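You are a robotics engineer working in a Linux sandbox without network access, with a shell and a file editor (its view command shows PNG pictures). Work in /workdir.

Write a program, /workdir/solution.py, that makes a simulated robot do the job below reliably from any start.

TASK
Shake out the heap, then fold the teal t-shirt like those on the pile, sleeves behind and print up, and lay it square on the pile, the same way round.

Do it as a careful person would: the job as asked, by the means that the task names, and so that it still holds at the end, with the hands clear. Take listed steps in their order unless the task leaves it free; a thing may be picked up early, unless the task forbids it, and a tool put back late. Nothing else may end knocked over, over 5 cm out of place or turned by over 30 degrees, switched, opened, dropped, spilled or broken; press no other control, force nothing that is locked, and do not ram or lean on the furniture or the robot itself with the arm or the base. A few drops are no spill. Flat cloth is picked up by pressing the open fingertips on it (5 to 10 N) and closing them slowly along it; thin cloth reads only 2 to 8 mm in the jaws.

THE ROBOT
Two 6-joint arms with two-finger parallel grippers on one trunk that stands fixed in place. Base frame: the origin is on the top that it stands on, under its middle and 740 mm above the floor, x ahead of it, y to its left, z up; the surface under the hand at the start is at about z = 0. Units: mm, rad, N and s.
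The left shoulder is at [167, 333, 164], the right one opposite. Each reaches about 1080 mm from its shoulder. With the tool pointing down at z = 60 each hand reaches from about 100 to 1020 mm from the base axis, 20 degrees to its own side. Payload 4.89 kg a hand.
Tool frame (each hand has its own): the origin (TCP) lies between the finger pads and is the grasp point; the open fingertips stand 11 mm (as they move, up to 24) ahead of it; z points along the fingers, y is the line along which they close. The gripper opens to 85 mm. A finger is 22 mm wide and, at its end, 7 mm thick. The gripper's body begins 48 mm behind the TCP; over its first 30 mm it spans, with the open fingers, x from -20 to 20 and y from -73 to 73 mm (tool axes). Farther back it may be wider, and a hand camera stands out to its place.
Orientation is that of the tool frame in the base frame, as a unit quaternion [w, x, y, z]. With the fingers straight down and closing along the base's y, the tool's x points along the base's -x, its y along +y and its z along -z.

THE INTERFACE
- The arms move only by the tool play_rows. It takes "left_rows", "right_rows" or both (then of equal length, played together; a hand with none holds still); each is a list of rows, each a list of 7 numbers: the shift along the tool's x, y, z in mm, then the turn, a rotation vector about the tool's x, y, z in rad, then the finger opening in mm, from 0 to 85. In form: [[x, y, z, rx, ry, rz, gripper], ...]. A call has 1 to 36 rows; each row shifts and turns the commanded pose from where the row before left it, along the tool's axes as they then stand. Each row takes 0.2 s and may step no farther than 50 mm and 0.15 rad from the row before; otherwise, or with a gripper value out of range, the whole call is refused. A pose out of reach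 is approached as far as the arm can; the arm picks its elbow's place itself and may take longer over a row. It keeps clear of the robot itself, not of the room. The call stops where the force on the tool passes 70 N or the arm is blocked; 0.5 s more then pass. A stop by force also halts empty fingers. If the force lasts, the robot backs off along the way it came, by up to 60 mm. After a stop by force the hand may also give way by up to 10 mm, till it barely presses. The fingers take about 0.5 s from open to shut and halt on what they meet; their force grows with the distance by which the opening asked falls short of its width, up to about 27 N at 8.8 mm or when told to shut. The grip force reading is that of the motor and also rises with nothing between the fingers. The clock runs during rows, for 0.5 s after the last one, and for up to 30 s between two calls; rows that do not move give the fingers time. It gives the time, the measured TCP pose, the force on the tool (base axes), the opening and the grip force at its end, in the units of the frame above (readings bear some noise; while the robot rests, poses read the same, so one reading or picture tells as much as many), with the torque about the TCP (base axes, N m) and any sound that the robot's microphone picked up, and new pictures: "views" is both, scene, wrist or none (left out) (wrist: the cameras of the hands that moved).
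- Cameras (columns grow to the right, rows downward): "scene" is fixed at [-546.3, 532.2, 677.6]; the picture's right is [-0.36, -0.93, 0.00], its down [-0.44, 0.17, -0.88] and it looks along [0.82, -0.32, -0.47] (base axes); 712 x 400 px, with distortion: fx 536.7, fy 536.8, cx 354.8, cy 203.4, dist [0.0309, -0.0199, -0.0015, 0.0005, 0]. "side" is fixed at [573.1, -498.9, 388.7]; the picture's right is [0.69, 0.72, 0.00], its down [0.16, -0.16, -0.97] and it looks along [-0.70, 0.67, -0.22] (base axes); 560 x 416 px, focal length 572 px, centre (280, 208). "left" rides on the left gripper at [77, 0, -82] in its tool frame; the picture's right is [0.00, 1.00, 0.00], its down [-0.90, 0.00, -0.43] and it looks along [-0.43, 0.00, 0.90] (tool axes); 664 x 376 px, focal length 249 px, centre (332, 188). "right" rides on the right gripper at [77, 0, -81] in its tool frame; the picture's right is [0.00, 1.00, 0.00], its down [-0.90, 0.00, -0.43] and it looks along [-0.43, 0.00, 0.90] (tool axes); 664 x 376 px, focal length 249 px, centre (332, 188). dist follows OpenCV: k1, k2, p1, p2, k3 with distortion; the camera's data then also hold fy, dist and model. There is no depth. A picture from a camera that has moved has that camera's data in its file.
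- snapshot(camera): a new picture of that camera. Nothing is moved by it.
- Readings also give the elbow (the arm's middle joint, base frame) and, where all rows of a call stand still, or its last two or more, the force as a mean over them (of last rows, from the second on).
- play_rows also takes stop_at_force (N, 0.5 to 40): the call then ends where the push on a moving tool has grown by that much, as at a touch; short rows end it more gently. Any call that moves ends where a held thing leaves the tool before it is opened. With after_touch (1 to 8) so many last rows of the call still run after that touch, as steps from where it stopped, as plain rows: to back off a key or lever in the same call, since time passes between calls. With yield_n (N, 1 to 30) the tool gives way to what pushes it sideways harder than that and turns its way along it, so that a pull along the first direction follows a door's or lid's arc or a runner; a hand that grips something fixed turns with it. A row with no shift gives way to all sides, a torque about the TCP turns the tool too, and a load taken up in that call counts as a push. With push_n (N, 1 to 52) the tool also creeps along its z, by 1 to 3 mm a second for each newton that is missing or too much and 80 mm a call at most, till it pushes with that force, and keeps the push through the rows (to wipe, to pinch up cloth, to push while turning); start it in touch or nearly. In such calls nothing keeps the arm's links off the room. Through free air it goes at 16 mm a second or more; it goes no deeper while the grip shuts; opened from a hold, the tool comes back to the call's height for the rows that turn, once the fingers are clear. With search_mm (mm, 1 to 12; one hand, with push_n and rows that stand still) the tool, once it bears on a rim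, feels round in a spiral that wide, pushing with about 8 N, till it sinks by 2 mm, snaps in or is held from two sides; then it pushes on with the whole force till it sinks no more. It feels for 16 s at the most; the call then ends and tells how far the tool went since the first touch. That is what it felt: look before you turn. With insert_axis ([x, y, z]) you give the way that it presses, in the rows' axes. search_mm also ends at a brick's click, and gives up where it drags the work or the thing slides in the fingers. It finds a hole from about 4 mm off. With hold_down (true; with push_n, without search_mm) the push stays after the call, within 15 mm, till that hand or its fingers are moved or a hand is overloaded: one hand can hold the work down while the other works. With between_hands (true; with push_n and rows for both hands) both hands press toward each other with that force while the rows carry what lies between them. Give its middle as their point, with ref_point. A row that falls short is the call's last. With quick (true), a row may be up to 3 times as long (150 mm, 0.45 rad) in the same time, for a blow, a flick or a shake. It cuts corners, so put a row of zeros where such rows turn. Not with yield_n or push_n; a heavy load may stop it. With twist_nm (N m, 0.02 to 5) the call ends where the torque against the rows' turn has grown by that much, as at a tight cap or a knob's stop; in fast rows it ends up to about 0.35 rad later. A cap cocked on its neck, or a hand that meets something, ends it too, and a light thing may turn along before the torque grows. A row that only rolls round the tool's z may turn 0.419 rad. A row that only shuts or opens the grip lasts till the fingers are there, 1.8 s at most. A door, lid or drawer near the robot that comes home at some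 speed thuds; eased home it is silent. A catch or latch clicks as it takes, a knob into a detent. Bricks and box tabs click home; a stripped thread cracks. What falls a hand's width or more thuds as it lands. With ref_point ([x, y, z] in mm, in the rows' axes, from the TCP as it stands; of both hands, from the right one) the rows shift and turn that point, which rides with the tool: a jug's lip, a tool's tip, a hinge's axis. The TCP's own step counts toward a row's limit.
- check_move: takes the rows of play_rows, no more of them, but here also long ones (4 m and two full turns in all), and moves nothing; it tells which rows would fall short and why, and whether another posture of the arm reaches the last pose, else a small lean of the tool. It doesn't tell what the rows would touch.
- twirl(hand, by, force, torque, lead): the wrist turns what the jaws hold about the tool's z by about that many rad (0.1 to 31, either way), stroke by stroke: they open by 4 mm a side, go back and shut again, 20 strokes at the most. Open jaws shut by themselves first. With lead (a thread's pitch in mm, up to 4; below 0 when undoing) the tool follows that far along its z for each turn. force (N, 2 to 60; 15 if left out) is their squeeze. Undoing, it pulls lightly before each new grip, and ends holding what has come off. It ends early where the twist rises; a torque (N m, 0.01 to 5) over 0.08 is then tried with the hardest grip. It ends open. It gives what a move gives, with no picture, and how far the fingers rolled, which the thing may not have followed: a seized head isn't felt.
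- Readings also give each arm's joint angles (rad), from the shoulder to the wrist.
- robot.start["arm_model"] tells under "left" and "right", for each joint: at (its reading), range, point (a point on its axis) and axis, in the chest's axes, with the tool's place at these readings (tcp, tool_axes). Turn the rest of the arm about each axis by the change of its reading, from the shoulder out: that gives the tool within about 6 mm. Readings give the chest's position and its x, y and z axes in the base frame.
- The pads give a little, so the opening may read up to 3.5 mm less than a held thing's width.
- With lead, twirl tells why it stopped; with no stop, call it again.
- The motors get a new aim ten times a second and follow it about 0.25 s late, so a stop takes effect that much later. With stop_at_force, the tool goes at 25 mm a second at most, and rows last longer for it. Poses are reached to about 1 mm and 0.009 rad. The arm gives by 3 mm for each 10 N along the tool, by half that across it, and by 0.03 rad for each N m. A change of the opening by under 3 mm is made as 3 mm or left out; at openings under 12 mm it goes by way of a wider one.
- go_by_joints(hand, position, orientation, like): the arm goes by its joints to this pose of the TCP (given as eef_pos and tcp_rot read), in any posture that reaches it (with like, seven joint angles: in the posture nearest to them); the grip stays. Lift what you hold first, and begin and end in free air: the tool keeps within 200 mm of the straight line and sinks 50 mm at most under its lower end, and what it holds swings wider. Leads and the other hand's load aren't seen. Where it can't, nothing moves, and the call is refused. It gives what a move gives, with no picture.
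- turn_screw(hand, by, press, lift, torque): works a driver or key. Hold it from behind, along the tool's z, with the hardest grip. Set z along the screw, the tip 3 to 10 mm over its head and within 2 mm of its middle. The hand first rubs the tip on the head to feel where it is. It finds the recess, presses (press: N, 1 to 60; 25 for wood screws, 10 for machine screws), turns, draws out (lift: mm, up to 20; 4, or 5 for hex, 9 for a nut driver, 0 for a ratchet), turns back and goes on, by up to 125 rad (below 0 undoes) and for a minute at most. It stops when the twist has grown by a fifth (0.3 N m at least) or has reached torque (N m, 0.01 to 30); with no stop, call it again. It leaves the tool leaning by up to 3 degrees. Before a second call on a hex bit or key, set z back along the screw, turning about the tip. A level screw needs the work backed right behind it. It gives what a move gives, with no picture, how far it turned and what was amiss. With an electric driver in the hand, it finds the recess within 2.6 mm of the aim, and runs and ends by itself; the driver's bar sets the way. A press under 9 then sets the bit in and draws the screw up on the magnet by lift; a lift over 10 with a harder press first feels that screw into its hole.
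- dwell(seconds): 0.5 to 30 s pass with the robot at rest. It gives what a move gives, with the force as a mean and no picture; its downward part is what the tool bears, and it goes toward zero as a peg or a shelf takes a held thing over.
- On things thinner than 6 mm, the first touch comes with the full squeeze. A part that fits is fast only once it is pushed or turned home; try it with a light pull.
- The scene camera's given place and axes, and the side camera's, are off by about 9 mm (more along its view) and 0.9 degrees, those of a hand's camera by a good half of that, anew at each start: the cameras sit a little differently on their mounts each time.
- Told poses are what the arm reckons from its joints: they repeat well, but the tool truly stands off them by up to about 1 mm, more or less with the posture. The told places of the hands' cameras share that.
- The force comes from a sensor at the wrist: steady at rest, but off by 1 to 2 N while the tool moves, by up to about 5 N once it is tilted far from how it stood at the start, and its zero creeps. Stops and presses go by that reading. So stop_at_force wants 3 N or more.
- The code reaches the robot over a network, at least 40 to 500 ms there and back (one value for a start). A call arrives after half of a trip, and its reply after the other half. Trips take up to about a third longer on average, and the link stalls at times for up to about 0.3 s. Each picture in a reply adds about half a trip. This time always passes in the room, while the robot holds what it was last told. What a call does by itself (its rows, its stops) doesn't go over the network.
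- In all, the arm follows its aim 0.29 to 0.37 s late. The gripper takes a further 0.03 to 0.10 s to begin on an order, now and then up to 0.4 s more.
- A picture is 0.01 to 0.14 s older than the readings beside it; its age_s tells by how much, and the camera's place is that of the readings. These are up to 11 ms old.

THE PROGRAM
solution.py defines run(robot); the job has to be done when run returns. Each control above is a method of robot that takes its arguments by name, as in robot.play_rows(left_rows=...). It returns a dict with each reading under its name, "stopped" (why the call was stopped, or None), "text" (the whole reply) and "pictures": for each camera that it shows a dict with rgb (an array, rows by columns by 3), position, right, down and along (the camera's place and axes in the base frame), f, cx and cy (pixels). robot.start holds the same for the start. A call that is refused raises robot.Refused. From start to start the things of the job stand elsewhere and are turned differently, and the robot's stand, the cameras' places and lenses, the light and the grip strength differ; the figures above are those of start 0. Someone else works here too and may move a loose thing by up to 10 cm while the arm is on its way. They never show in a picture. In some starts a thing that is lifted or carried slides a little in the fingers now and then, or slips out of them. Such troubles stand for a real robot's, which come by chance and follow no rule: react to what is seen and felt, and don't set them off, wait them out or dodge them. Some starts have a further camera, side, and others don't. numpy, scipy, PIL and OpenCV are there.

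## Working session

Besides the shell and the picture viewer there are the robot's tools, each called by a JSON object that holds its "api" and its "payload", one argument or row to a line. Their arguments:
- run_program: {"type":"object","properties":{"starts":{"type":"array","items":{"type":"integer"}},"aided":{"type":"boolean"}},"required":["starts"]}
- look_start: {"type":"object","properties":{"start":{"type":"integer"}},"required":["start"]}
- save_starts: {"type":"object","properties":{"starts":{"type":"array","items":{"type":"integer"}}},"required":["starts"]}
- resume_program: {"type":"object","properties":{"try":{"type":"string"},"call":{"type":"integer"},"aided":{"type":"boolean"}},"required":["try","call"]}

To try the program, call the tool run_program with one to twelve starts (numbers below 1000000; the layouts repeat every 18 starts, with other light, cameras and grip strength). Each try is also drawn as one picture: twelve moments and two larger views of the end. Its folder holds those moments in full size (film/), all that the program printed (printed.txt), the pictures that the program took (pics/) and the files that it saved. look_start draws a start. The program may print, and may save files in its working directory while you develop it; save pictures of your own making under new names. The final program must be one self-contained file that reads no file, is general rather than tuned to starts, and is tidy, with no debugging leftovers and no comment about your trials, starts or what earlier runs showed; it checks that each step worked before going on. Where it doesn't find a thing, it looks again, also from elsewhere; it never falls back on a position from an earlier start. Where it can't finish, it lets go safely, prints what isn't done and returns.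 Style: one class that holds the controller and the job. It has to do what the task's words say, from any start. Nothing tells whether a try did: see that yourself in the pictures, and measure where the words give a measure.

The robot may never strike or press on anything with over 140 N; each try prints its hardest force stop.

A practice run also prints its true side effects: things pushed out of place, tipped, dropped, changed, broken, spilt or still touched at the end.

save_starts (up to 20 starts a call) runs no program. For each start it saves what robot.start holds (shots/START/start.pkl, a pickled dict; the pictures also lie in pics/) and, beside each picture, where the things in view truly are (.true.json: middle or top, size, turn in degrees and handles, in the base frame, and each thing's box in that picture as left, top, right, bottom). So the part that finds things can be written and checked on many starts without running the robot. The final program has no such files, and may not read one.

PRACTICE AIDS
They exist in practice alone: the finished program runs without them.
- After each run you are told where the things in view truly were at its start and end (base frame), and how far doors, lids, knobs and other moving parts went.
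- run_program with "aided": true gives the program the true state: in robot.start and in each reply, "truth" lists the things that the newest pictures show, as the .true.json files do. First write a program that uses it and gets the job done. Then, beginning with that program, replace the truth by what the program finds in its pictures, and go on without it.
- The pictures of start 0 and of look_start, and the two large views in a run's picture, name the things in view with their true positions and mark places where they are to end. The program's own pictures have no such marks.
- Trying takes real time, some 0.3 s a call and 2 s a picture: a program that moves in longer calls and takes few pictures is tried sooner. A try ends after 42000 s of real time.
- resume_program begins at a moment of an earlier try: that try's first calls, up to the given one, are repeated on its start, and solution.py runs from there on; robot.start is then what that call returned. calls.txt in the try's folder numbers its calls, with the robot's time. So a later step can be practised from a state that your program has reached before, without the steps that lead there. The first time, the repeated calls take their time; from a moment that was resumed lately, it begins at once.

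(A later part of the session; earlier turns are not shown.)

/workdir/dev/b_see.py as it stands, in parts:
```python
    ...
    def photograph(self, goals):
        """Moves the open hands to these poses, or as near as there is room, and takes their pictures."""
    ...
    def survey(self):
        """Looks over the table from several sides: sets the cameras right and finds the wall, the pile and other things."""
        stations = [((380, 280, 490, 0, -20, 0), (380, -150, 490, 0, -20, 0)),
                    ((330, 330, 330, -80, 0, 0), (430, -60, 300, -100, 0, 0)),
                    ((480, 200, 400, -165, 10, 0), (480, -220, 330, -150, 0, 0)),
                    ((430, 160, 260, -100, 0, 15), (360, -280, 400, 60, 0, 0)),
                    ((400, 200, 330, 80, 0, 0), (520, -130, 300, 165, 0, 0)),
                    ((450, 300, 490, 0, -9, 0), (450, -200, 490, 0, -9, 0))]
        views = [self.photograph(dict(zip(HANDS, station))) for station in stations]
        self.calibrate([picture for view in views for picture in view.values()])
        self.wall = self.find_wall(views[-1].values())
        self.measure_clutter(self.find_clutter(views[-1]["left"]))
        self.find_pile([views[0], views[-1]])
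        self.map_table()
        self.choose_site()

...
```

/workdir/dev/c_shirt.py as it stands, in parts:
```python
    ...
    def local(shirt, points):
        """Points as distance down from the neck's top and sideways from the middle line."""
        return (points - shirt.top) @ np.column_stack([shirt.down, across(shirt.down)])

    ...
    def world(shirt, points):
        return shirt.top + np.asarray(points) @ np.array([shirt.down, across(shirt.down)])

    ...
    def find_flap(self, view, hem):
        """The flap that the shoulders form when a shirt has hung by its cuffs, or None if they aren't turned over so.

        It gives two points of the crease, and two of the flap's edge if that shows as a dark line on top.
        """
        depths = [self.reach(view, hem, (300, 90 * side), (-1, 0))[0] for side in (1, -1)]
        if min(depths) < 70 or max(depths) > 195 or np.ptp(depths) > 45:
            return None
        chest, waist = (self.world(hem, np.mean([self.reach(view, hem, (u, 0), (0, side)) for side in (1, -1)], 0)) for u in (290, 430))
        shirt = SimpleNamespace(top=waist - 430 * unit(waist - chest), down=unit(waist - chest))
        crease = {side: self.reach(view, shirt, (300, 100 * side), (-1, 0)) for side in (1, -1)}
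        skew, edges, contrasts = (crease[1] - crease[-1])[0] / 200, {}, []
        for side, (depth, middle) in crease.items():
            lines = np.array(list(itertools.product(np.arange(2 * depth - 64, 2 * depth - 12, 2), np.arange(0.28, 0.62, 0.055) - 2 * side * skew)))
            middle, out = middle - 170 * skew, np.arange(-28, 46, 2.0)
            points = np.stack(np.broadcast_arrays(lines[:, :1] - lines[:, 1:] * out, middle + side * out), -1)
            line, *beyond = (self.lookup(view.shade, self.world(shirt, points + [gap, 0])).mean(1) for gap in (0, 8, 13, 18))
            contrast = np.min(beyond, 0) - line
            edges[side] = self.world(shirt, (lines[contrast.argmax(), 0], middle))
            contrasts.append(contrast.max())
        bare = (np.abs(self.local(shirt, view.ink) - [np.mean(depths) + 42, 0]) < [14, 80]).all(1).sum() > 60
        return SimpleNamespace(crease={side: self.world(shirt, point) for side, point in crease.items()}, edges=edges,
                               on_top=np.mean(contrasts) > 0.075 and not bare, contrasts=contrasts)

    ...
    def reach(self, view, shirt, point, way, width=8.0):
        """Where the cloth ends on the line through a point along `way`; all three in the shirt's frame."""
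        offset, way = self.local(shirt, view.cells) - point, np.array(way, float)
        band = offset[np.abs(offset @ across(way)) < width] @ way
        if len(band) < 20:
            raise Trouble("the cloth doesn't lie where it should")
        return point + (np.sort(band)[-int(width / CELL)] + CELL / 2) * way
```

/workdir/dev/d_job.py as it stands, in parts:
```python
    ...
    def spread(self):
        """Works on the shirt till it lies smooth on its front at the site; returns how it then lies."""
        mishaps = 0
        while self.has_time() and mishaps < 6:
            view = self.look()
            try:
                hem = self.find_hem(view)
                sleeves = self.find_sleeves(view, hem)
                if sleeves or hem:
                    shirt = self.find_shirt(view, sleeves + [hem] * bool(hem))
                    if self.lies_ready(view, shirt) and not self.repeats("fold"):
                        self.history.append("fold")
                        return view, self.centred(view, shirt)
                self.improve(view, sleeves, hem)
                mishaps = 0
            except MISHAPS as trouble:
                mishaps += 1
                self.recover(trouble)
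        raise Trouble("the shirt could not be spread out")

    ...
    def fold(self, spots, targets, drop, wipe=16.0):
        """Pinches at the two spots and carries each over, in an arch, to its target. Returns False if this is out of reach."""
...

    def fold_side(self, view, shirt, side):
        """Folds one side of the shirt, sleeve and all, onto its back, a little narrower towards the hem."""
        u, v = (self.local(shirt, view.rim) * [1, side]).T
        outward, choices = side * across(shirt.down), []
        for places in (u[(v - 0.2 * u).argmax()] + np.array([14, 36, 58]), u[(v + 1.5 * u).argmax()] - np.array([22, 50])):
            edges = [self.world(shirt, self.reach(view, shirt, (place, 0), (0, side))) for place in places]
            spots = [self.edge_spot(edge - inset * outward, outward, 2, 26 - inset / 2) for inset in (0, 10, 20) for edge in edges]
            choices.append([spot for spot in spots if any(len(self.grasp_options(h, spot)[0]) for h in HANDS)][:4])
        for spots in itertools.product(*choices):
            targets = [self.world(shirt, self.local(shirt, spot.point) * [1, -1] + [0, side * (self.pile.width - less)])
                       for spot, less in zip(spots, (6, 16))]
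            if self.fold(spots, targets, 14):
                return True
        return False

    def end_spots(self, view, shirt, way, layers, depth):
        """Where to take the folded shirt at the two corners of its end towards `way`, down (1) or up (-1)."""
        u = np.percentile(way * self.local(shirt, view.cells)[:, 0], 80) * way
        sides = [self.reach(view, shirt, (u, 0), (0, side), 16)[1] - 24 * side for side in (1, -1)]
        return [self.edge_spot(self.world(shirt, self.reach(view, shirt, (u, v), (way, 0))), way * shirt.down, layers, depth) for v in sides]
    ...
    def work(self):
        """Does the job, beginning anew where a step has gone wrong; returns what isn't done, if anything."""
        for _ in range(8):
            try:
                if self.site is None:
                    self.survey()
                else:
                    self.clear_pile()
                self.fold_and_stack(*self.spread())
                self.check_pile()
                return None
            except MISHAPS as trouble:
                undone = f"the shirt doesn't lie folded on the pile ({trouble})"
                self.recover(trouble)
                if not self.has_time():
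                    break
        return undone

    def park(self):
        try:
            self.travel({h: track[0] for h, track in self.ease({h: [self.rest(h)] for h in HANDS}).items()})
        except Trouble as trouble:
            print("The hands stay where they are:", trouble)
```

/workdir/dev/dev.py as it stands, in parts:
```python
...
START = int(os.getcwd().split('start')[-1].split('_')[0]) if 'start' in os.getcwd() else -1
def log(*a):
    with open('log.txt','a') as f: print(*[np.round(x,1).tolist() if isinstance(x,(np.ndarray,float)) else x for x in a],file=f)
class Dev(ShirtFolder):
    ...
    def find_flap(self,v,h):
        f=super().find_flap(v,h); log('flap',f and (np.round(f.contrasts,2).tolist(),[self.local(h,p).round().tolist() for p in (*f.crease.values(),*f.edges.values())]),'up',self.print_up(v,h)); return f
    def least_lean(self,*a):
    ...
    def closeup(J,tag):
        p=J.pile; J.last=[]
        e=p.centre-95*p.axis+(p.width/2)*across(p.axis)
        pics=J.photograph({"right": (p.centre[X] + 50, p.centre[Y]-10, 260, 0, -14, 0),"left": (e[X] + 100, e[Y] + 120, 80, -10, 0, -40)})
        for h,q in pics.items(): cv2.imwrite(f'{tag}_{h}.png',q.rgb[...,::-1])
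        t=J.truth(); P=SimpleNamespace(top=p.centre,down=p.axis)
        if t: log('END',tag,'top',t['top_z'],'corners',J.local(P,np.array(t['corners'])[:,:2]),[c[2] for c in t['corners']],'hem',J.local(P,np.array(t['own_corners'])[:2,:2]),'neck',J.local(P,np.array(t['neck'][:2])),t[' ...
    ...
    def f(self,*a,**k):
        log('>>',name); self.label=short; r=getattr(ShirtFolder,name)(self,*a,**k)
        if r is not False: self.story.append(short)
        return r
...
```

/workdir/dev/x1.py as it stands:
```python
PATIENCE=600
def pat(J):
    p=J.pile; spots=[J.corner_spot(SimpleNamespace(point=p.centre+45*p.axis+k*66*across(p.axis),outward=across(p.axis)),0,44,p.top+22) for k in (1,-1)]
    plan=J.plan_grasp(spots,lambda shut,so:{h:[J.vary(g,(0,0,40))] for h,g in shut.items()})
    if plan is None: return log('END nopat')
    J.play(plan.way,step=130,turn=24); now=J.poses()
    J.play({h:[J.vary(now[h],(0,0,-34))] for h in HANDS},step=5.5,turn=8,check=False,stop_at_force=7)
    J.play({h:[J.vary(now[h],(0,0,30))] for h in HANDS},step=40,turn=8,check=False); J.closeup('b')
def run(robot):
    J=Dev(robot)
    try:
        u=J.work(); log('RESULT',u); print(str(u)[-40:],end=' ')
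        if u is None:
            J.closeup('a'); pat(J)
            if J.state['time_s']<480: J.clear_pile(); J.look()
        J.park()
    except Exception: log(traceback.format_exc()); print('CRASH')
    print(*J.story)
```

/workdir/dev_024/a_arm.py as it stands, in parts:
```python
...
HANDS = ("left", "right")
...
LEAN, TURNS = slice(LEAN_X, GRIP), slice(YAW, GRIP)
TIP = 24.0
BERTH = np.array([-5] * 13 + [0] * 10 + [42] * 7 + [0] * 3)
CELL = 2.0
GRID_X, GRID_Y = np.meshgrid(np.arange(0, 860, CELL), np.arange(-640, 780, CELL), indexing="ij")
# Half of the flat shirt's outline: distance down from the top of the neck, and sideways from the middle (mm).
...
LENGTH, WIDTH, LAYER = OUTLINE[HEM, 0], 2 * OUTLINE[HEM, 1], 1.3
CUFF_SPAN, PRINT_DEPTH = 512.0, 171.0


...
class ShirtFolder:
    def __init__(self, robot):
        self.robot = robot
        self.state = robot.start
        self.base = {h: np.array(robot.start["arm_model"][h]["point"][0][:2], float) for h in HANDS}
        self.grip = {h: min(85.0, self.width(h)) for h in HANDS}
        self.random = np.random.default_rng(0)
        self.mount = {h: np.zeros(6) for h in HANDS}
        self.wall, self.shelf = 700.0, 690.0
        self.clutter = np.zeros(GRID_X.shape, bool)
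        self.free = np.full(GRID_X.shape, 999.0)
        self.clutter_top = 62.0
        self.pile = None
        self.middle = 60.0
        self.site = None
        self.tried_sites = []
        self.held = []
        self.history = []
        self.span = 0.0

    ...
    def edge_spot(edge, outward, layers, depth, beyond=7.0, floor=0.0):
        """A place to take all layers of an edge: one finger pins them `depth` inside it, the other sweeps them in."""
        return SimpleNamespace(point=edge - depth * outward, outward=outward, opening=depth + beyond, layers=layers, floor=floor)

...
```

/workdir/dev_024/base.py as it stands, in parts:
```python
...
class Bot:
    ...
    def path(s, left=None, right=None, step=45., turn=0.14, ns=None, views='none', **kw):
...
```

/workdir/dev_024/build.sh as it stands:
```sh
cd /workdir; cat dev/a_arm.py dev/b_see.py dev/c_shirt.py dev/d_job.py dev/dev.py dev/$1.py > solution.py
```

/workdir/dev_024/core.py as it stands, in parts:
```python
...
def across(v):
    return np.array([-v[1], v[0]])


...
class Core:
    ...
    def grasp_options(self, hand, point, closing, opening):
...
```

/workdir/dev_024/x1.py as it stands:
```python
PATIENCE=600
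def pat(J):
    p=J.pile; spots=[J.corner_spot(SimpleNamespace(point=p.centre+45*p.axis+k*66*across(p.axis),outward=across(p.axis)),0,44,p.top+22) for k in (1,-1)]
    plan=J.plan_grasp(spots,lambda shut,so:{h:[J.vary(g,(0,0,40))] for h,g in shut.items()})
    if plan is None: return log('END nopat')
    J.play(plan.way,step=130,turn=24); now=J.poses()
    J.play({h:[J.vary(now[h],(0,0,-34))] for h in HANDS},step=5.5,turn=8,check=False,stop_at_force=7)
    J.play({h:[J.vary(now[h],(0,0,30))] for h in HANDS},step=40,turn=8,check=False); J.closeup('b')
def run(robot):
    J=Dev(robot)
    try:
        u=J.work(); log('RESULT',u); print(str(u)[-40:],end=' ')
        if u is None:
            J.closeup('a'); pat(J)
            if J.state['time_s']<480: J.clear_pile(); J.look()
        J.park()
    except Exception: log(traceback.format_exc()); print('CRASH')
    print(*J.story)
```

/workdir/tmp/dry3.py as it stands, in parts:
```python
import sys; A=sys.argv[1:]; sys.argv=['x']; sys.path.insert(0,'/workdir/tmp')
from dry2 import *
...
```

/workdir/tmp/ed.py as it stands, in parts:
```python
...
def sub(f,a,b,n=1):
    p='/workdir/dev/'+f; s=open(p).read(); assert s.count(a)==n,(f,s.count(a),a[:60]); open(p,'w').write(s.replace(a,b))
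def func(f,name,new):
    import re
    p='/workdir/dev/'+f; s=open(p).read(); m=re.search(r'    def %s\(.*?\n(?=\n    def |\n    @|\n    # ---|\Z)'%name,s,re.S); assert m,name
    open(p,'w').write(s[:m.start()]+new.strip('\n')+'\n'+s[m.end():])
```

```bash
cd /workdir && cat > tmp/e27.py <<'E'
import sys; sys.path.insert(0,'/workdir/tmp')
from ed import *
sub('a_arm.py','''TIP = 24.0
BERTH = np.array([-5] * 13 + [0] * 10 + [42] * 7 + [0] * 3)
CELL = 2.0
''','''PATIENCE = 1500.0  # seconds after which no new try at spreading the shirt is begun
TIP = 24.0  # from the tool's origin to the shut fingertips (mm)
BERTH = np.array([-5] * 13 + [0] * 10 + [42] * 7 + [0] * 3)  # extra room that each sphere round an arm wants from the other arm
CELL = 2.0
''')
sub('a_arm.py','''CUFF_SPAN, PRINT_DEPTH = 512.0, 171.0
''','''CUFF_SPAN = 512.0  # hands that can stretch the shirt this far hold it by both cuffs
PRINT_DEPTH = 171.0  # from the top of the neck to the middle of the print's warm colours
''')
sub('b_see.py','''        views = [self.photograph(dict(zip(HANDS, station))) for station in stations]
''','''        self.mount = {h: np.zeros(6) for h in HANDS}
        views = [self.photograph(dict(zip(HANDS, station))) for station in stations]
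''')
sub('a_arm.py','''        self.mount = {h: np.zeros(6) for h in HANDS}
''','''        self.mount = {}
''')
sub('c_shirt.py',' and not bare, contrasts=contrasts)',' and not bare)')
sub('dev.py','np.round(f.contrasts,2).tolist()','bool(f.on_top)')
func('d_job.py','has_time','''
    def has_time(self, needed=0.0):
        return self.state["time_s"] + needed < PATIENCE
''')
sub('d_job.py','''                if not self.has_time():
                    break''','''                if not self.has_time(150):
                    break''')
open('/workdir/dev/z_run.py','w').write('''

def run(robot):
    folder = ShirtFolder(robot)
    undone = folder.work()
    folder.park()
    print(f"Not done: {undone}." if undone else "The shirt lies folded on the pile.")
''')
open('/workdir/dev/final.sh','w').write('cd /workdir; cat dev/a_arm.py dev/b_see.py dev/c_shirt.py dev/d_job.py dev/z_run.py > solution.py\n')
open('/workdir/dev/x1.py','w').write('''PATIENCE=800
_es=ShirtFolder.edge_spot; _fs=Dev.fold_side
def fold_side(J,view,shirt,side):
    extra=(0,10,20)[START%3]*(side==1 and 'fold' not in J.story); log('EXTRA',extra)
    J.edge_spot=lambda edge,out,layers,depth,**k:_es(edge-extra*out*(depth==26),out,layers,depth-extra/2*(depth==26),**k)
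    try: return _fs(J,view,shirt,side)
    finally: del J.edge_spot
Dev.fold_side=fold_side
def run(robot):
    J=Dev(robot)
    try:
        u=J.work(); log('RESULT',u); print(str(u)[-40:],end=' ')
        if u is None: J.closeup('a')
        J.park()
    except Exception: log(traceback.format_exc()); print('CRASH')
    print(*J.story)
''')
E
python3 tmp/e27.py && sh dev/build.sh x1 && (timeout 560 python3 tmp/dry3.py kafbp 0,1,2,3,4,5,6,7,8 > tmp/o1.txt 2>&1 & timeout 560 python3 tmp/dry3.py kafbp 9,10,11,12,13,14,15,16,17 > tmp/o2.txt 2>&1; wait); cat tmp/o1.txt tmp/o2.txt | cut -c1-420
```

```text
s 0 site [162. 140.] -6 free 5 4 AK: rl0/0 w24 t0 z82,82>11/15 go174[390] unfold: lr0/0>14/13 AF: lr0/0 w0 t70 z82,82>0/0 go0[417] unfold: rl0/0>6/4 >site: rl0/0 w24 t0 z82,82>11/17 go174[376] fold+1: lr22/6>19/19 fold-1:NO half: lr0/0>12/11 pile: lr0/0 w0 t45 z101,101 L-10 0,-10,0|0,-10,0 0,0,0|0,0,0 r28[218]
s 1 site [186. 188.] -14 free 47 53 AK: rl0/0 w0 t70 z43,82>0/0 go166[391] unfold: lr0/0>3/18 AF: lr0/0 w0 t70 z43,43>0/0 go0[409] unfold: rl0/0>6/8 >site: rl0/0 w0 t70 z43,82>0/0 go166[391] fold+1: lr0/12>20/20 fold-1: rl0/0>22/22 half: lr0/0>7/12 pile: lr0/0 w0 t45 z104,104 L30 -2,30,0|15,28,5 -3,42,4|13,35,14 r3[218]
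s 2 site [138. 132.] -18 free 31 165 AK: rl0/0 w0 t70 z43,82>0/0 go162[405] unfold: lr0/0>13/8 AF: lr0/0 w0 t70 z82,43>0/0 go0[408] unfold: rl0/0>7/8 >site: rl0/0 w0 t70 z43,82>0/0 go162[405] fold+1: lr0/0>19/19 fold-1: rl0/22>19/19 half: lr0/0>15/9 pile: lr0/0 w0 t44 z103,103 L-15 0,-17,-1|0,-12,-3 0,0,-1|0,0,-3 r38[218]
s 3 site [130. 260.] -30 free 23 162 AK: rl0/0 w0 t70 z43,82>0/0 go150[376] unfold: lr0/0>18/3 AF: lr0/0 w0 t70 z82,43>0/0 go0[416] unfold: rl0/0>4/7 >site: rl0/0 w0 t70 z43,82>0/0 go150[376] fold+1: lr6/0>20/19 fold-1: rl0/6>23/10 half: lr0/0>24/16 pile: lr0/0 w0 t45 z99,99 L-20 0,-20,0|0,-18,3 0,0,0|0,0,3 r30[217]
s 4 site [210.  84.] -4 free 19 21 AK: rl0/0 w0 t70 z82,82>2/3 go176[391] unfold: lr0/0>16/22 AF: lr0/0 w0 t70 z82,43>0/0 go0[407] unfold: rl0/0>3/6 >site: rl0/0 w0 t70 z82,82>1/3 go176[391] fold+1: lr0/5>19/19 fold-1: rl0/0>19/20 half: lr0/0>16/19 pile: lr0/0 w0 t45 z100,100 L30 0,29,0|0,30,0 0,37,0|0,37,0 r2[218]
s 5 site [210.  76.] -6 free 19 27 AK: rl0/0 w0 t69 z43,82>3/1 go174[391] unfold: lr0/0>16/21 AF: lr0/0 w0 t70 z43,82>0/0 go0[406] unfold: rl0/0>5/5 >site: rl0/0 w0 t69 z43,82>6/2 go174[391] fold+1: lr0/0>19/19 fold-1: rl0/0>20/20 half: lr0/0>19/13 pile: lr0/0 w0 t45 z102,102 L20 0,19,0|0,20,0 0,24,0|0,25,0 r9[218]
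s 6 site [178. 164.] -28 free 22 84 AK: rl0/0 w0 t70 z43,82>0/0 go152[376] unfold: lr0/0>7/12 AF: lr0/0 w0 t70 z43,43>0/0 go0[407] unfold: rl0/0>5/9 >site: rl0/0 w0 t70 z43,82>0/0 go152[376] fold+1: lr0/0>19/19 fold-1: lr0/0>19/19 half: lr0/0>3/11 pile: lr0/0 w0 t45 z100,100 L30 -4,32,-1|-5,28,2 -3,43,1|-6,40,12 r2[217]
s 7 site [170. 256.] -28 free 39 122 AK: rl0/0 w0 t70 z43,82>0/0 go152[391] unfold: lr0/0>11/11 AF: lr0/0 w0 t70 z82,43>0/0 go0[409] unfold: rl0/0>8/5 >site: rl0/0 w0 t70 z43,82>0/0 go152[391] fold+1: lr0/0>19/20 fold-1: rl0/0>16/10 half: lr0/0>18/9 pile: lr0/0 w0 t44 z103,103 L30 13,35,1|4,33,7 11,48,6|9,35,20 r0[217]
s 8 site [210.  56.] 0 free 39 41 AK: rl0/0 w0 t70 z43,43>0/0 go-180[405] unfold: lr0/0>19/19 AF: lr0/0 w0 t70 z43,43>0/0 go0[406] unfold: rl0/0>8/11 >site: rl0/0 w0 t70 z43,43>0/0 go-180[405] fold+1: lr0/13>18/25 fold-1: rl6/0>19/19 half: lr0/0>19/19 pile: lr0/0 w0 t45 z102,102 L30 4,32,2|-15,33,3 4,45,5|-6,42,14 r1[218]

s 9 site [194.  72.] 0 free 25 34 AK: rl0/0 w0 t70 z82,82>4/2 go-180[405] unfold: lr0/0>21/20 AF: lr0/0 w0 t70 z82,43>0/0 go0[407] unfold: rl0/0>6/7 >site: rl0/0 w0 t70 z82,82>0/0 go-180[405] fold+1: lr0/6>19/19 fold-1: rl6/0>19/19 half: lr0/0>20/21 pile: lr0/0 w0 t45 z101,101 L30 6,40,5|-7,32,13 8,57,10|-6,40,26 r1[218]
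s 10 site [170. 124.] -30 free 24 90 AK: rl0/0 w0 t68 z42,82>0/1 go150[391] unfold: lr0/0>9/11 AF: lr0/0 w0 t70 z82,43>0/0 go0[406] unfold: rl0/0>5/5 >site: rl0/0 w0 t18 z82,20>6/6 go-166[376] fold+1: lr13/0>20/19 fold-1: rl0/0>19/19 half: lr0/0>19/19 pile: lr0/0 w0 t44 z98,98 L30 -4,29,4|0,31,4 -7,42,5|-1,43,12 r2[218]
s 11 site [186. 188.] -14 free 69 57 AK: rl0/0 w0 t70 z43,82>0/0 go166[391] unfold: lr0/0>4/16 AF: lr0/0 w0 t70 z43,43>0/0 go0[409] unfold: rl0/0>5/8 >site: rl0/0 w0 t70 z43,82>0/0 go166[391] fold+1: lr0/12>20/20 fold-1: rl0/0>18/19 half: lr0/0>7/9 pile: lr0/0 w0 t45 z103,103 L30 0,29,0|0,29,0 -2,40,1|0,41,4 r0[218]
s 12 site [202. 104.] -6 free 61 39 AK: rl0/0 w0 t69 z43,82>0/0 go174[391] unfold: lr0/0>19/20 AF: lr0/0 w0 t70 z43,43>0/0 go0[407] unfold: rl0/0>5/8 >site: rl0/0 w0 t69 z43,82>0/0 go174[391] fold+1: lr0/6>19/19 fold-1: rl22/0>20/19 half: lr0/0>16/18 pile: lr0/0 w0 t45 z100,100 L20 0,19,0|0,20,0 0,24,0|0,25,0 r16[218]
s 13 site [218.  56.] 0 free 75 41 AK: rl0/0 w0 t70 z43,43>0/0 go-180[405] unfold: lr0/0>19/19 AF: lr0/0 w0 t70 z43,43>0/0 go0[407] unfold: rl0/0>6/8 >site: rl0/0 w0 t70 z43,43>0/0 go-180[405] fold+1: lr0/6>19/19 fold-1: rl5/0>19/19 half: lr0/0>19/20 pile: lr0/0 w0 t45 z102,102 L30 1,36,4|4,33,13 -1,56,12|2,39,26 r0[218]
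s 14 site [178. 296.] -32 free 23 75 AK: rl0/0 w0 t56 z37,82>0/0 go148[376] unfold: lr0/0>19/15 AF: lr0/0 w0 t70 z43,43>0/0 go0[408] unfold: rl0/0>4/5 >site: rl0/0 w0 t56 z37,82>0/0 go148[376] fold+1: lr0/0>20/20 fold-1: lr0/0>19/19 half: lr0/0>24/24 pile: lr0/0 w0 t45 z99,99 L-20 2,-20,0|4,-20,1 0,0,0|7,0,3 r1[218]
s 15 site [194.  88.] -14 free 18 94 AK: rl0/0 w0 t70 z43,82>6/0 go166[376] unfold: lr0/0>17/24 AF: lr0/0 w0 t50 z34,82>0/0 go0[406] unfold: rl0/0>6/6 >site: rl0/0 w0 t70 z43,82>5/3 go166[376] fold+1: lr12/0>19/19 fold-1: rl0/0>20/19 half: lr0/0>19/15 pile: lr0/0 w0 t44 z102,102 L0 0,4,0|0,2,-2 0,5,0|0,3,-2 r10[218]
s 16 site [178. 140.] -20 free 21 36 AK: rl0/0 w0 t31 z26,82>2/4 go160[391] unfold: lr0/0>9/11 AF: lr0/0 w0 t70 z43,43>0/0 go0[408] unfold: rl0/0>5/6 >site: rl0/0 w0 t31 z26,82>1/5 go160[376] fold+1: lr12/0>19/19 fold-1: rl22/0>20/19 half: lr0/0>2/11 pile: lr0/0 w0 t45 z102,102 L30 0,29,0|0,30,0 -11,43,6|-6,37,7 r3[218]
s 17 site [170. 228.] -22 free 32 91 AK: rl0/0 w0 t69 z43,82>0/0 go158[391] unfold: lr0/0>6/9 AF: lr0/0 w0 t70 z82,43>0/0 go0[409] unfold: rl0/0>7/5 >site: rl0/0 w0 t69 z43,82>0/0 go158[391] fold+1: lr0/0>19/19 fold-1: lr0/0>20/19 half: lr0/0>11/5 pile: lr0/0 w0 t45 z102,102 L30 5,35,-2|0,28,6 -7,39,5|-1,34,17 r1[218]
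```

```bash
cd /workdir && python3 - <<'E'
import sys; sys.path.insert(0,'/workdir/tmp')
from ed import *
func('d_job.py','fold_side','''
    def fold_side(self, view, shirt, side):
        """Folds one side of the shirt, sleeve and all, onto its back, a little narrower towards the hem.

        Where other things leave the fingers no room at the very edge, they pinch farther in.
        """
        u, v = (self.local(shirt, view.rim) * [1, side]).T
        cuff, hem, outward, choices = u[(v - 0.2 * u).argmax()], u[(v + 1.5 * u).argmax()], side * across(shirt.down), []
        for places, insets in (((cuff + 14, cuff + 36, cuff + 58), (0, 12, 24, 36)), ((hem - 22, hem - 50), (0, 10, 20))):
            edges = [self.world(shirt, self.reach(view, shirt, (place, 0), (0, side))) for place in places]
            spots = [self.edge_spot(edge - inset * outward, outward, 2, 26 - min(inset / 2, 8)) for inset in insets for edge in edges]
            choices.append([spot for spot in spots if any(len(self.grasp_options(h, spot)[0]) for h in HANDS)][:4])
        for spots in itertools.product(*choices):
            targets = [self.world(shirt, self.local(shirt, spot.point) * [1, -1] + [0, side * (self.pile.width - less)])
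                       for spot, less in zip(spots, (6, 16))]
            if self.fold(spots, targets, 14):
                return True
        return False
''')
sub('x1.py',"extra=(0,10,20)[START%3]*","extra={109:20,110:10,112:20,113:10,123:20}.get(START,0)*")
sub('x1.py',"depth-extra/2*(depth==26)","depth-min(extra/2,8)*(depth==26)")
E
sh dev/build.sh x1 && python3 tmp/dry3.py f 0,10,16 && cp -r dev dev_025
```

```text
s 0 site [162. 140.] -6 free 5 4 fold+1: lr0/22>21/28 fold-1: rl22/0>20/19
s 10 site [170. 124.] -30 free 24 90 fold+1: lr0/0>19/19 fold-1: rl12/6>19/19
s 16 site [178. 140.] -20 free 21 36 fold+1: lr22/0>20/19 fold-1: rl22/0>20/18
```

{"api": "run_program", "payload": {
  "starts": [108,109,110,111,112,113,114,118,120,122,123,124],
  "aided": true
}}

```text
start 108: the program ran to its end; ended at 815 s after 466 calls; force stops 0; side effects: none; picture: runs/026_start108/film.png
truly, at the start (base frame, mm): teal t-shirt middle [126.0, 90.0, 35.0], its own corners (two of the hem, then the upper outer ends) [[207.0, 85.0, 2.0], [131.0, 67.0, 1.0], [109.0, 188.0, 1.0], [187.0, 17.0, 3.0]], the middle of its top edge [35.0, 143.0, 2.0], 17% lying open; washing tub middle [311.0, 527.0, 30.0], turned 12.0 degrees; boxed spool middle [440.0, 900.0, 315.0], turned 0.0 degrees; boxed spool middle [355.0, 908.0, 315.0], turned 0.0 degrees; folded teal t-shirt middle [381.0, -218.0, 52.0], turned -70.0 degrees; boxed spool middle [270.0, 904.0, 315.0], turned 0.0 degrees; folded teal t-shirt middle [392.0, -216.0, 31.0], turned -69.0 degrees; folded teal t-shirt middle [385.0, -210.0, 10.0], turned -72.0 degrees; boxed spool middle [185.0, 904.0, 315.0], turned 0.0 degrees; boxed spool middle [610.0, 903.0, 315.0], turned 0.0 degrees
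truly, at the end (base frame, mm): teal t-shirt middle [379.0, -219.0, 75.0], its own corners (two of the hem, then the upper outer ends) [[471.0, -114.0, 66.0], [516.0, -231.0, 69.0], [404.0, -175.0, 69.0], [357.0, -159.0, 72.0]], the middle of its top edge [485.0, -176.0, 67.0], 28% lying open; folded teal t-shirt middle [381.0, -218.0, 52.0], turned -70.0 degrees; folded teal t-shirt middle [392.0, -216.0, 31.0], turned -69.0 degrees; washing tub middle [311.0, 527.0, 30.0], turned 12.0 degrees; folded teal t-shirt middle [385.0, -210.0, 10.0], turned -72.0 degrees
T: stopped in row 5 (left h|T: the fingers hold no clot|T: the fingers hold no clot|None shake open open cuffs open cuffs unfold cuffs unfold cuffs cuffs cuffs cuffs diag cuffs unfold cuffs unfold diag cuffs ! unfold cuffs ! diag ! open cuffs unfold cuffs unfold fold fold half pile

start 109: the program ran to its end; ended at 272 s after 156 calls; force stops 0; side effects: none; picture: runs/026_start109/film.png
truly, at the start (base frame, mm): teal t-shirt middle [194.0, 160.0, 35.0], its own corners (two of the hem, then the upper outer ends) [[113.0, 165.0, 2.0], [189.0, 183.0, 1.0], [211.0, 62.0, 1.0], [133.0, 233.0, 3.0]], the middle of its top edge [285.0, 107.0, 2.0], 17% lying open; boxed spool middle [490.0, 950.0, 315.0], turned 0.0 degrees; boxed spool middle [405.0, 957.0, 315.0], turned 0.0 degrees; boxed spool middle [320.0, 953.0, 315.0], turned 0.0 degrees; washing tub middle [329.0, 591.0, 30.0], turned -1.0 degrees; boxed spool middle [235.0, 954.0, 315.0], turned 0.0 degrees; boxed spool middle [660.0, 952.0, 315.0], turned 0.0 degrees; boxed spool middle [150.0, 946.0, 315.0], turned 0.0 degrees; folded teal t-shirt middle [270.0, -270.0, 52.0], turned -92.0 degrees
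truly, at the end (base frame, mm): teal t-shirt middle [260.0, -273.0, 76.0], its own corners (two of the hem, then the upper outer ends) [[362.0, -191.0, 76.0], [357.0, -350.0, 71.0], [299.0, -240.0, 72.0], [276.0, -288.0, 71.0]], the middle of its top edge [377.0, -268.0, 64.0], 28% lying open; folded teal t-shirt middle [270.0, -270.0, 52.0], turned -92.0 degrees; folded teal t-shirt middle [279.0, -273.0, 31.0], turned -91.0 degrees; washing tub middle [329.0, 591.0, 30.0], turned -1.0 degrees; folded teal t-shirt middle [273.0, -269.0, 10.0], turned -94.0 degrees
None shake open cuffs cuffs open cuffs unfold fold fold half pile

start 110: the program ran to its end; ended at 485 s after 245 calls; force stops 0; side effects: none; picture: runs/026_start110/film.png
truly, at the start (base frame, mm): teal t-shirt middle [194.0, 60.0, 35.0], its own corners (two of the hem, then the upper outer ends) [[113.0, 65.0, 2.0], [189.0, 83.0, 1.0], [211.0, -38.0, 1.0], [133.0, 133.0, 3.0]], the middle of its top edge [285.0, 7.0, 2.0], 17% lying open; washing tub middle [393.0, 498.0, 30.0], turned -7.0 degrees; folded teal t-shirt middle [429.0, -318.0, 52.0], turned -101.0 degrees; folded teal t-shirt middle [438.0, -329.0, 31.0], turned -99.0 degrees; folded teal t-shirt middle [433.0, -323.0, 10.0], turned -102.0 degrees; boxed spool middle [490.0, 850.0, 315.0], turned 0.0 degrees; boxed spool middle [405.0, 858.0, 315.0], turned 0.0 degrees
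truly, at the end (base frame, mm): teal t-shirt middle [431.0, -320.0, 74.0], its own corners (two of the hem, then the upper outer ends) [[565.0, -274.0, 67.0], [540.0, -400.0, 75.0], [466.0, -288.0, 67.0], [456.0, -337.0, 72.0]], the middle of its top edge [546.0, -340.0, 68.0], 28% lying open; folded teal t-shirt middle [429.0, -318.0, 52.0], turned -101.0 degrees; folded teal t-shirt middle [438.0, -329.0, 31.0], turned -99.0 degrees; washing tub middle [393.0, 498.0, 30.0], turned -7.0 degrees; folded teal t-shirt middle [433.0, -323.0, 10.0], turned -102.0 degrees; boxed spool middle [490.0, 850.0, 315.0], turned 0.0 degrees; boxed spool middle [405.0, 858.0, 315.0], turned 0.0 degrees; boxed spool middle [320.0, 854.0, 315.0], turned 0.0 degrees
truly, parts that move: card box right front ear turns from 90 (shut) to 0 (open) degrees: 0 at the start, 0 to 0 on the way, 0 at the end; card box front wall turns from 90 (shut) to 0 (open) degrees: 0 at the start, 0 to 0 on the way, 0 at the end
None shake open open diag cuffs diag cuffs cuffs unfold diag cuffs cuffs unfold fold fold half pile

start 111: the program ran to its end; ended at 628 s after 401 calls; force stops 0; side effects: none; picture: runs/026_start111/film.png
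truly, at the start (base frame, mm): teal t-shirt middle [144.0, 160.0, 35.0], its own corners (two of the hem, then the upper outer ends) [[63.0, 165.0, 2.0], [139.0, 183.0, 1.0], [161.0, 62.0, 1.0], [83.0, 233.0, 3.0]], the middle of its top edge [235.0, 107.0, 2.0], 17% lying open; washing tub middle [334.0, 581.0, 30.0], turned 0.0 degrees; boxed spool middle [440.0, 950.0, 315.0], turned 0.0 degrees; folded teal t-shirt middle [323.0, -231.0, 52.0], turned -117.0 degrees; boxed spool middle [355.0, 957.0, 315.0], turned 0.0 degrees; folded teal t-shirt middle [330.0, -234.0, 31.0], turned -116.0 degrees; boxed spool middle [270.0, 954.0, 315.0], turned 0.0 degrees; folded teal t-shirt middle [327.0, -226.0, 10.0], turned -119.0 degrees; boxed spool middle [610.0, 953.0, 315.0], turned 0.0 degrees
truly, at the end (base frame, mm): teal t-shirt middle [326.0, -237.0, 73.0], its own corners (two of the hem, then the upper outer ends) [[475.0, -227.0, 71.0], [394.0, -361.0, 72.0], [377.0, -239.0, 71.0], [341.0, -297.0, 81.0]], the middle of its top edge [425.0, -297.0, 68.0], 30% lying open; folded teal t-shirt middle [323.0, -231.0, 52.0], turned -117.0 degrees; folded teal t-shirt middle [330.0, -234.0, 31.0], turned -116.0 degrees; washing tub middle [334.0, 581.0, 30.0], turned 0.0 degrees; folded teal t-shirt middle [327.0, -226.0, 10.0], turned -119.0 degrees
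T: a fold has come out aske|T: the fingers hold no clot|T: the fingers hold no clot|T: the fingers hold no clot|T: something lies under the|T: something lies under the|None shake open open cuffs unfold cuffs unfold fold fold half ! shake open cuffs open cuffs unfold cuffs ! ! ! ! ! diag cuffs unfold fold fold half pile

start 112: the program ran to its end; ended at 322 s after 176 calls; force stops 0; side effects: none; picture: runs/026_start112/film.png
truly, at the start (base frame, mm): teal t-shirt middle [176.0, 40.0, 35.0], its own corners (two of the hem, then the upper outer ends) [[257.0, 35.0, 2.0], [181.0, 17.0, 1.0], [159.0, 138.0, 1.0], [237.0, -33.0, 3.0]], the middle of its top edge [85.0, 93.0, 2.0], 17% lying open; washing tub middle [364.0, 486.0, 30.0], turned -1.0 degrees; folded teal t-shirt middle [344.0, -334.0, 52.0], turned -94.0 degrees; folded teal t-shirt middle [353.0, -339.0, 31.0], turned -93.0 degrees; folded teal t-shirt middle [347.0, -335.0, 10.0], turned -96.0 degrees
truly, at the end (base frame, mm): teal t-shirt middle [341.0, -335.0, 76.0], its own corners (two of the hem, then the upper outer ends) [[439.0, -274.0, 78.0], [433.0, -401.0, 76.0], [381.0, -323.0, 67.0], [382.0, -357.0, 75.0]], the middle of its top edge [464.0, -328.0, 60.0], 27% lying open; folded teal t-shirt middle [344.0, -334.0, 52.0], turned -94.0 degrees; folded teal t-shirt middle [353.0, -339.0, 31.0], turned -93.0 degrees; washing tub middle [364.0, 486.0, 30.0], turned -1.0 degrees; folded teal t-shirt middle [347.0, -335.0, 10.0], turned -96.0 degrees; boxed spool middle [490.0, 850.0, 315.0], turned 0.0 degrees; boxed spool middle [405.0, 857.0, 315.0], turned 0.0 degrees; boxed spool middle [320.0, 853.0, 315.0], turned 0.0 degrees
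None shake open diag cuffs diag cuffs unfold cuffs unfold fold fold half pile

start 113: the program ran to its end; ended at 345 s after 180 calls; force stops 0; side effects: none; picture: runs/026_start113/film.png
truly, at the start (base frame, mm): teal t-shirt middle [176.0, 40.0, 35.0], its own corners (two of the hem, then the upper outer ends) [[257.0, 35.0, 2.0], [181.0, 17.0, 1.0], [159.0, 138.0, 1.0], [237.0, -33.0, 3.0]], the middle of its top edge [85.0, 93.0, 2.0], 17% lying open; washing tub middle [337.0, 472.0, 30.0], turned 9.0 degrees; boxed spool middle [490.0, 850.0, 315.0], turned 0.0 degrees; boxed spool middle [660.0, 852.0, 315.0], turned 0.0 degrees; folded teal t-shirt middle [372.0, -346.0, 52.0], turned -90.0 degrees; folded teal t-shirt middle [384.0, -346.0, 31.0], turned -89.0 degrees
truly, at the end (base frame, mm): teal t-shirt middle [364.0, -345.0, 75.0], its own corners (two of the hem, then the upper outer ends) [[478.0, -291.0, 76.0], [475.0, -419.0, 69.0], [403.0, -311.0, 68.0], [378.0, -362.0, 71.0]], the middle of its top edge [480.0, -335.0, 76.0], 27% lying open; folded teal t-shirt middle [372.0, -346.0, 52.0], turned -90.0 degrees; folded teal t-shirt middle [384.0, -346.0, 31.0], turned -89.0 degrees; washing tub middle [337.0, 472.0, 30.0], turned 9.0 degrees; folded teal t-shirt middle [375.0, -343.0, 10.0], turned -91.0 degrees; boxed spool middle [490.0, 850.0, 315.0], turned 0.0 degrees; boxed spool middle [405.0, 857.0, 315.0], turned 0.0 degrees; boxed spool middle [320.0, 853.0, 315.0], turned 0.0 degrees
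None shake open diag cuffs diag cuffs unfold cuffs unfold fold fold half pile

start 114: the program ran to its end; ended at 490 s after 283 calls; force stops 0; side effects: none; picture: runs/026_start114/film.png
truly, at the start (base frame, mm): teal t-shirt middle [176.0, 40.0, 35.0], its own corners (two of the hem, then the upper outer ends) [[257.0, 35.0, 2.0], [181.0, 17.0, 1.0], [159.0, 138.0, 1.0], [237.0, -33.0, 3.0]], the middle of its top edge [85.0, 93.0, 2.0], 17% lying open; washing tub middle [416.0, 493.0, 30.0], turned 9.0 degrees; folded teal t-shirt middle [315.0, -322.0, 52.0], turned -94.0 degrees; boxed spool middle [660.0, 853.0, 315.0], turned 0.0 degrees; boxed spool middle [490.0, 850.0, 315.0], turned 0.0 degrees; folded teal t-shirt middle [324.0, -327.0, 31.0], turned -93.0 degrees; folded teal t-shirt middle [318.0, -323.0, 10.0], turned -96.0 degrees
truly, at the end (base frame, mm): teal t-shirt middle [305.0, -323.0, 77.0], its own corners (two of the hem, then the upper outer ends) [[413.0, -285.0, 68.0], [380.0, -418.0, 71.0], [351.0, -283.0, 81.0], [334.0, -373.0, 92.0]], the middle of its top edge [413.0, -333.0, 65.0], 25% lying open; folded teal t-shirt middle [315.0, -322.0, 52.0], turned -94.0 degrees; folded teal t-shirt middle [324.0, -327.0, 31.0], turned -93.0 degrees; washing tub middle [416.0, 493.0, 30.0], turned 9.0 degrees; folded teal t-shirt middle [318.0, -323.0, 10.0], turned -96.0 degrees; boxed spool middle [490.0, 850.0, 315.0], turned 0.0 degrees; boxed spool middle [405.0, 858.0, 315.0], turned 0.0 degrees; boxed spool middle [320.0, 854.0, 315.0], turned 0.0 degrees
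T: the fingers hold no clot|None shake open shake open cuffs unfold cuffs unfold cuffs unfold cuffs unfold cuffs unfold cuffs ! unfold fold fold half pile

start 118: the program ran to its end; ended at 816 s after 562 calls; force stops 0; side effects: none; picture: runs/026_start118/film.png
truly, at the start (base frame, mm): teal t-shirt middle [176.0, -10.0, 35.0], its own corners (two of the hem, then the upper outer ends) [[257.0, -15.0, 2.0], [181.0, -33.0, 1.0], [159.0, 88.0, 1.0], [237.0, -83.0, 3.0]], the middle of its top edge [85.0, 43.0, 2.0], 17% lying open; folded teal t-shirt middle [298.0, -344.0, 52.0], turned -114.0 degrees; folded teal t-shirt middle [305.0, -349.0, 31.0], turned -113.0 degrees; folded teal t-shirt middle [302.0, -339.0, 10.0], turned -115.0 degrees; washing tub middle [417.0, 449.0, 30.0], turned 10.0 degrees
truly, at the end (base frame, mm): teal t-shirt middle [295.0, -347.0, 74.0], its own corners (two of the hem, then the upper outer ends) [[422.0, -338.0, 73.0], [374.0, -449.0, 66.0], [353.0, -326.0, 71.0], [313.0, -394.0, 83.0]], the middle of its top edge [410.0, -384.0, 67.0], 28% lying open; folded teal t-shirt middle [298.0, -344.0, 52.0], turned -114.0 degrees; boxed spool middle [490.0, 800.0, 315.0], turned 0.0 degrees; boxed spool middle [405.0, 807.0, 315.0], turned 0.0 degrees; boxed spool middle [320.0, 803.0, 315.0], turned 0.0 degrees; washing tub middle [417.0, 449.0, 30.0], turned 10.0 degrees; folded teal t-shirt middle [305.0, -349.0, 31.0], turned -113.0 degrees; folded teal t-shirt middle [302.0, -339.0, 10.0], turned -115.0 degrees; boxed spool middle [235.0, 804.0, 315.0], turned 0.0 degrees; boxed spool middle [660.0, 802.0, 315.0], turned 0.0 degrees
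T: stopped in row 4 (left h|T: the shirt lies out of re|T: the shirt lies out of re|T: the shirt lies out of re|T: the shirt lies out of re|T: the shirt lies out of re|T: the shirt lies out of re|None shake open cuffs diag cuffs unfold cuffs unfold cuffs ! unfold cuffs unfold cuffs unfold cuffs unfold fold fold half ! ! ! ! shake open cuffs open open cuffs unfold diag cuffs unfold cuffs unfold fold fold half ! ! pile

start 120: the program ran to its end; ended at 335 s after 150 calls; force stops 0; side effects: none; picture: runs/026_start120/film.png
truly, at the start (base frame, mm): teal t-shirt middle [194.0, 110.0, 35.0], its own corners (two of the hem, then the upper outer ends) [[113.0, 115.0, 2.0], [189.0, 133.0, 1.0], [211.0, 12.0, 1.0], [133.0, 183.0, 3.0]], the middle of its top edge [285.0, 57.0, 2.0], 17% lying open; washing tub middle [409.0, 533.0, 30.0], turned -12.0 degrees; boxed spool middle [405.0, 907.0, 315.0], turned 0.0 degrees; boxed spool middle [490.0, 900.0, 315.0], turned 0.0 degrees; boxed spool middle [235.0, 904.0, 315.0], turned 0.0 degrees; boxed spool middle [150.0, 896.0, 315.0], turned 0.0 degrees
truly, at the end (base frame, mm): teal t-shirt middle [367.0, -337.0, 74.0], its own corners (two of the hem, then the upper outer ends) [[478.0, -287.0, 68.0], [485.0, -381.0, 71.0], [412.0, -322.0, 67.0], [393.0, -390.0, 75.0]], the middle of its top edge [486.0, -334.0, 66.0], 27% lying open; folded teal t-shirt middle [373.0, -331.0, 52.0], turned -91.0 degrees; folded teal t-shirt middle [384.0, -333.0, 31.0], turned -90.0 degrees; folded teal t-shirt middle [376.0, -329.0, 10.0], turned -93.0 degrees; washing tub middle [409.0, 533.0, 30.0], turned -12.0 degrees
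None shake open open cuffs unfold cuffs unfold fold fold half pile

start 122: the program ran to its end; ended at 384 s after 199 calls; force stops 0; side effects: none; picture: runs/026_start122/film.png
truly, at the start (base frame, mm): teal t-shirt middle [194.0, 160.0, 35.0], its own corners (two of the hem, then the upper outer ends) [[113.0, 165.0, 2.0], [189.0, 183.0, 1.0], [211.0, 62.0, 1.0], [133.0, 233.0, 3.0]], the middle of its top edge [285.0, 107.0, 2.0], 17% lying open; washing tub middle [324.0, 590.0, 30.0], turned 10.0 degrees; folded teal t-shirt middle [246.0, -202.0, 52.0], turned -119.0 degrees; boxed spool middle [490.0, 950.0, 315.0], turned 0.0 degrees; folded teal t-shirt middle [253.0, -205.0, 31.0], turned -118.0 degrees; boxed spool middle [405.0, 957.0, 315.0], turned 0.0 degrees; folded teal t-shirt middle [250.0, -197.0, 10.0], turned -121.0 degrees; boxed spool middle [320.0, 953.0, 315.0], turned 0.0 degrees
truly, at the end (base frame, mm): teal t-shirt middle [250.0, -209.0, 75.0], its own corners (two of the hem, then the upper outer ends) [[380.0, -210.0, 70.0], [318.0, -313.0, 66.0], [282.0, -197.0, 76.0], [266.0, -260.0, 81.0]], the middle of its top edge [347.0, -272.0, 64.0], 28% lying open; folded teal t-shirt middle [246.0, -202.0, 52.0], turned -119.0 degrees; washing tub middle [324.0, 590.0, 30.0], turned 10.0 degrees; folded teal t-shirt middle [253.0, -205.0, 31.0], turned -118.0 degrees
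None shake open open open shake open cuffs unfold cuffs unfold fold fold half pile

start 123: the program ran to its end; ended at 328 s after 165 calls; force stops 0; side effects: none; picture: runs/026_start123/film.png
truly, at the start (base frame, mm): teal t-shirt middle [194.0, 60.0, 35.0], its own corners (two of the hem, then the upper outer ends) [[113.0, 65.0, 2.0], [189.0, 83.0, 1.0], [211.0, -38.0, 1.0], [133.0, 133.0, 3.0]], the middle of its top edge [285.0, 7.0, 2.0], 17% lying open; washing tub middle [394.0, 482.0, 30.0], turned 23.0 degrees; folded teal t-shirt middle [449.0, -352.0, 52.0], turned -74.0 degrees; folded teal t-shirt middle [461.0, -347.0, 31.0], turned -73.0 degrees; folded teal t-shirt middle [454.0, -342.0, 10.0], turned -75.0 degrees
truly, at the end (base frame, mm): teal t-shirt middle [451.0, -353.0, 78.0], its own corners (two of the hem, then the upper outer ends) [[547.0, -265.0, 70.0], [569.0, -389.0, 73.0], [494.0, -345.0, 71.0], [458.0, -357.0, 72.0]], the middle of its top edge [554.0, -310.0, 65.0], 27% lying open; folded teal t-shirt middle [449.0, -352.0, 52.0], turned -74.0 degrees; folded teal t-shirt middle [461.0, -347.0, 31.0], turned -73.0 degrees; washing tub middle [394.0, 482.0, 30.0], turned 23.0 degrees; folded teal t-shirt middle [454.0, -342.0, 10.0], turned -75.0 degrees; boxed spool middle [490.0, 850.0, 315.0], turned 0.0 degrees; boxed spool middle [405.0, 858.0, 315.0], turned 0.0 degrees; boxed spool middle [320.0, 854.0, 315.0], turned 0.0 degrees
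None shake open cuffs diag cuffs unfold cuffs unfold fold fold half pile

start 124: the program ran to its end; ended at 673 s after 342 calls; force stops 0; side effects: none; picture: runs/026_start124/film.png
truly, at the start (base frame, mm): teal t-shirt middle [194.0, 60.0, 35.0], its own corners (two of the hem, then the upper outer ends) [[113.0, 65.0, 2.0], [189.0, 83.0, 1.0], [211.0, -38.0, 1.0], [133.0, 133.0, 3.0]], the middle of its top edge [285.0, 7.0, 2.0], 17% lying open; boxed spool middle [490.0, 850.0, 315.0], turned 0.0 degrees; boxed spool middle [660.0, 852.0, 315.0], turned 0.0 degrees; washing tub middle [362.0, 497.0, 30.0], turned 14.0 degrees; folded teal t-shirt middle [313.0, -284.0, 52.0], turned -81.0 degrees; folded teal t-shirt middle [325.0, -279.0, 31.0], turned -80.0 degrees; boxed spool middle [405.0, 857.0, 315.0], turned 0.0 degrees; folded teal t-shirt middle [319.0, -274.0, 10.0], turned -82.0 degrees; boxed spool middle [320.0, 853.0, 315.0], turned 0.0 degrees
truly, at the end (base frame, mm): teal t-shirt middle [297.0, -285.0, 75.0], its own corners (two of the hem, then the upper outer ends) [[413.0, -209.0, 72.0], [422.0, -320.0, 69.0], [334.0, -229.0, 71.0], [327.0, -322.0, 78.0]], the middle of its top edge [407.0, -255.0, 70.0], 26% lying open; folded teal t-shirt middle [313.0, -284.0, 52.0], turned -81.0 degrees; folded teal t-shirt middle [325.0, -279.0, 31.0], turned -80.0 degrees; washing tub middle [361.0, 499.0, 30.0], turned 14.0 degrees; folded teal t-shirt middle [319.0, -274.0, 10.0], turned -82.0 degrees; boxed spool middle [490.0, 850.0, 315.0], turned 0.0 degrees; boxed spool middle [405.0, 857.0, 315.0], turned 0.0 degrees; boxed spool middle [320.0, 853.0, 315.0], turned 0.0 degrees
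T: the fingers hold no clot|T: the fingers hold no clot|T: stopped in row 14 (left |T: the shirt doesn't lie sq|None shake open open cuffs diag cuffs ! ! ! cuffs unfold fold fold half pile ! shake open open cuffs unfold cuffs unfold fold fold half pile
```

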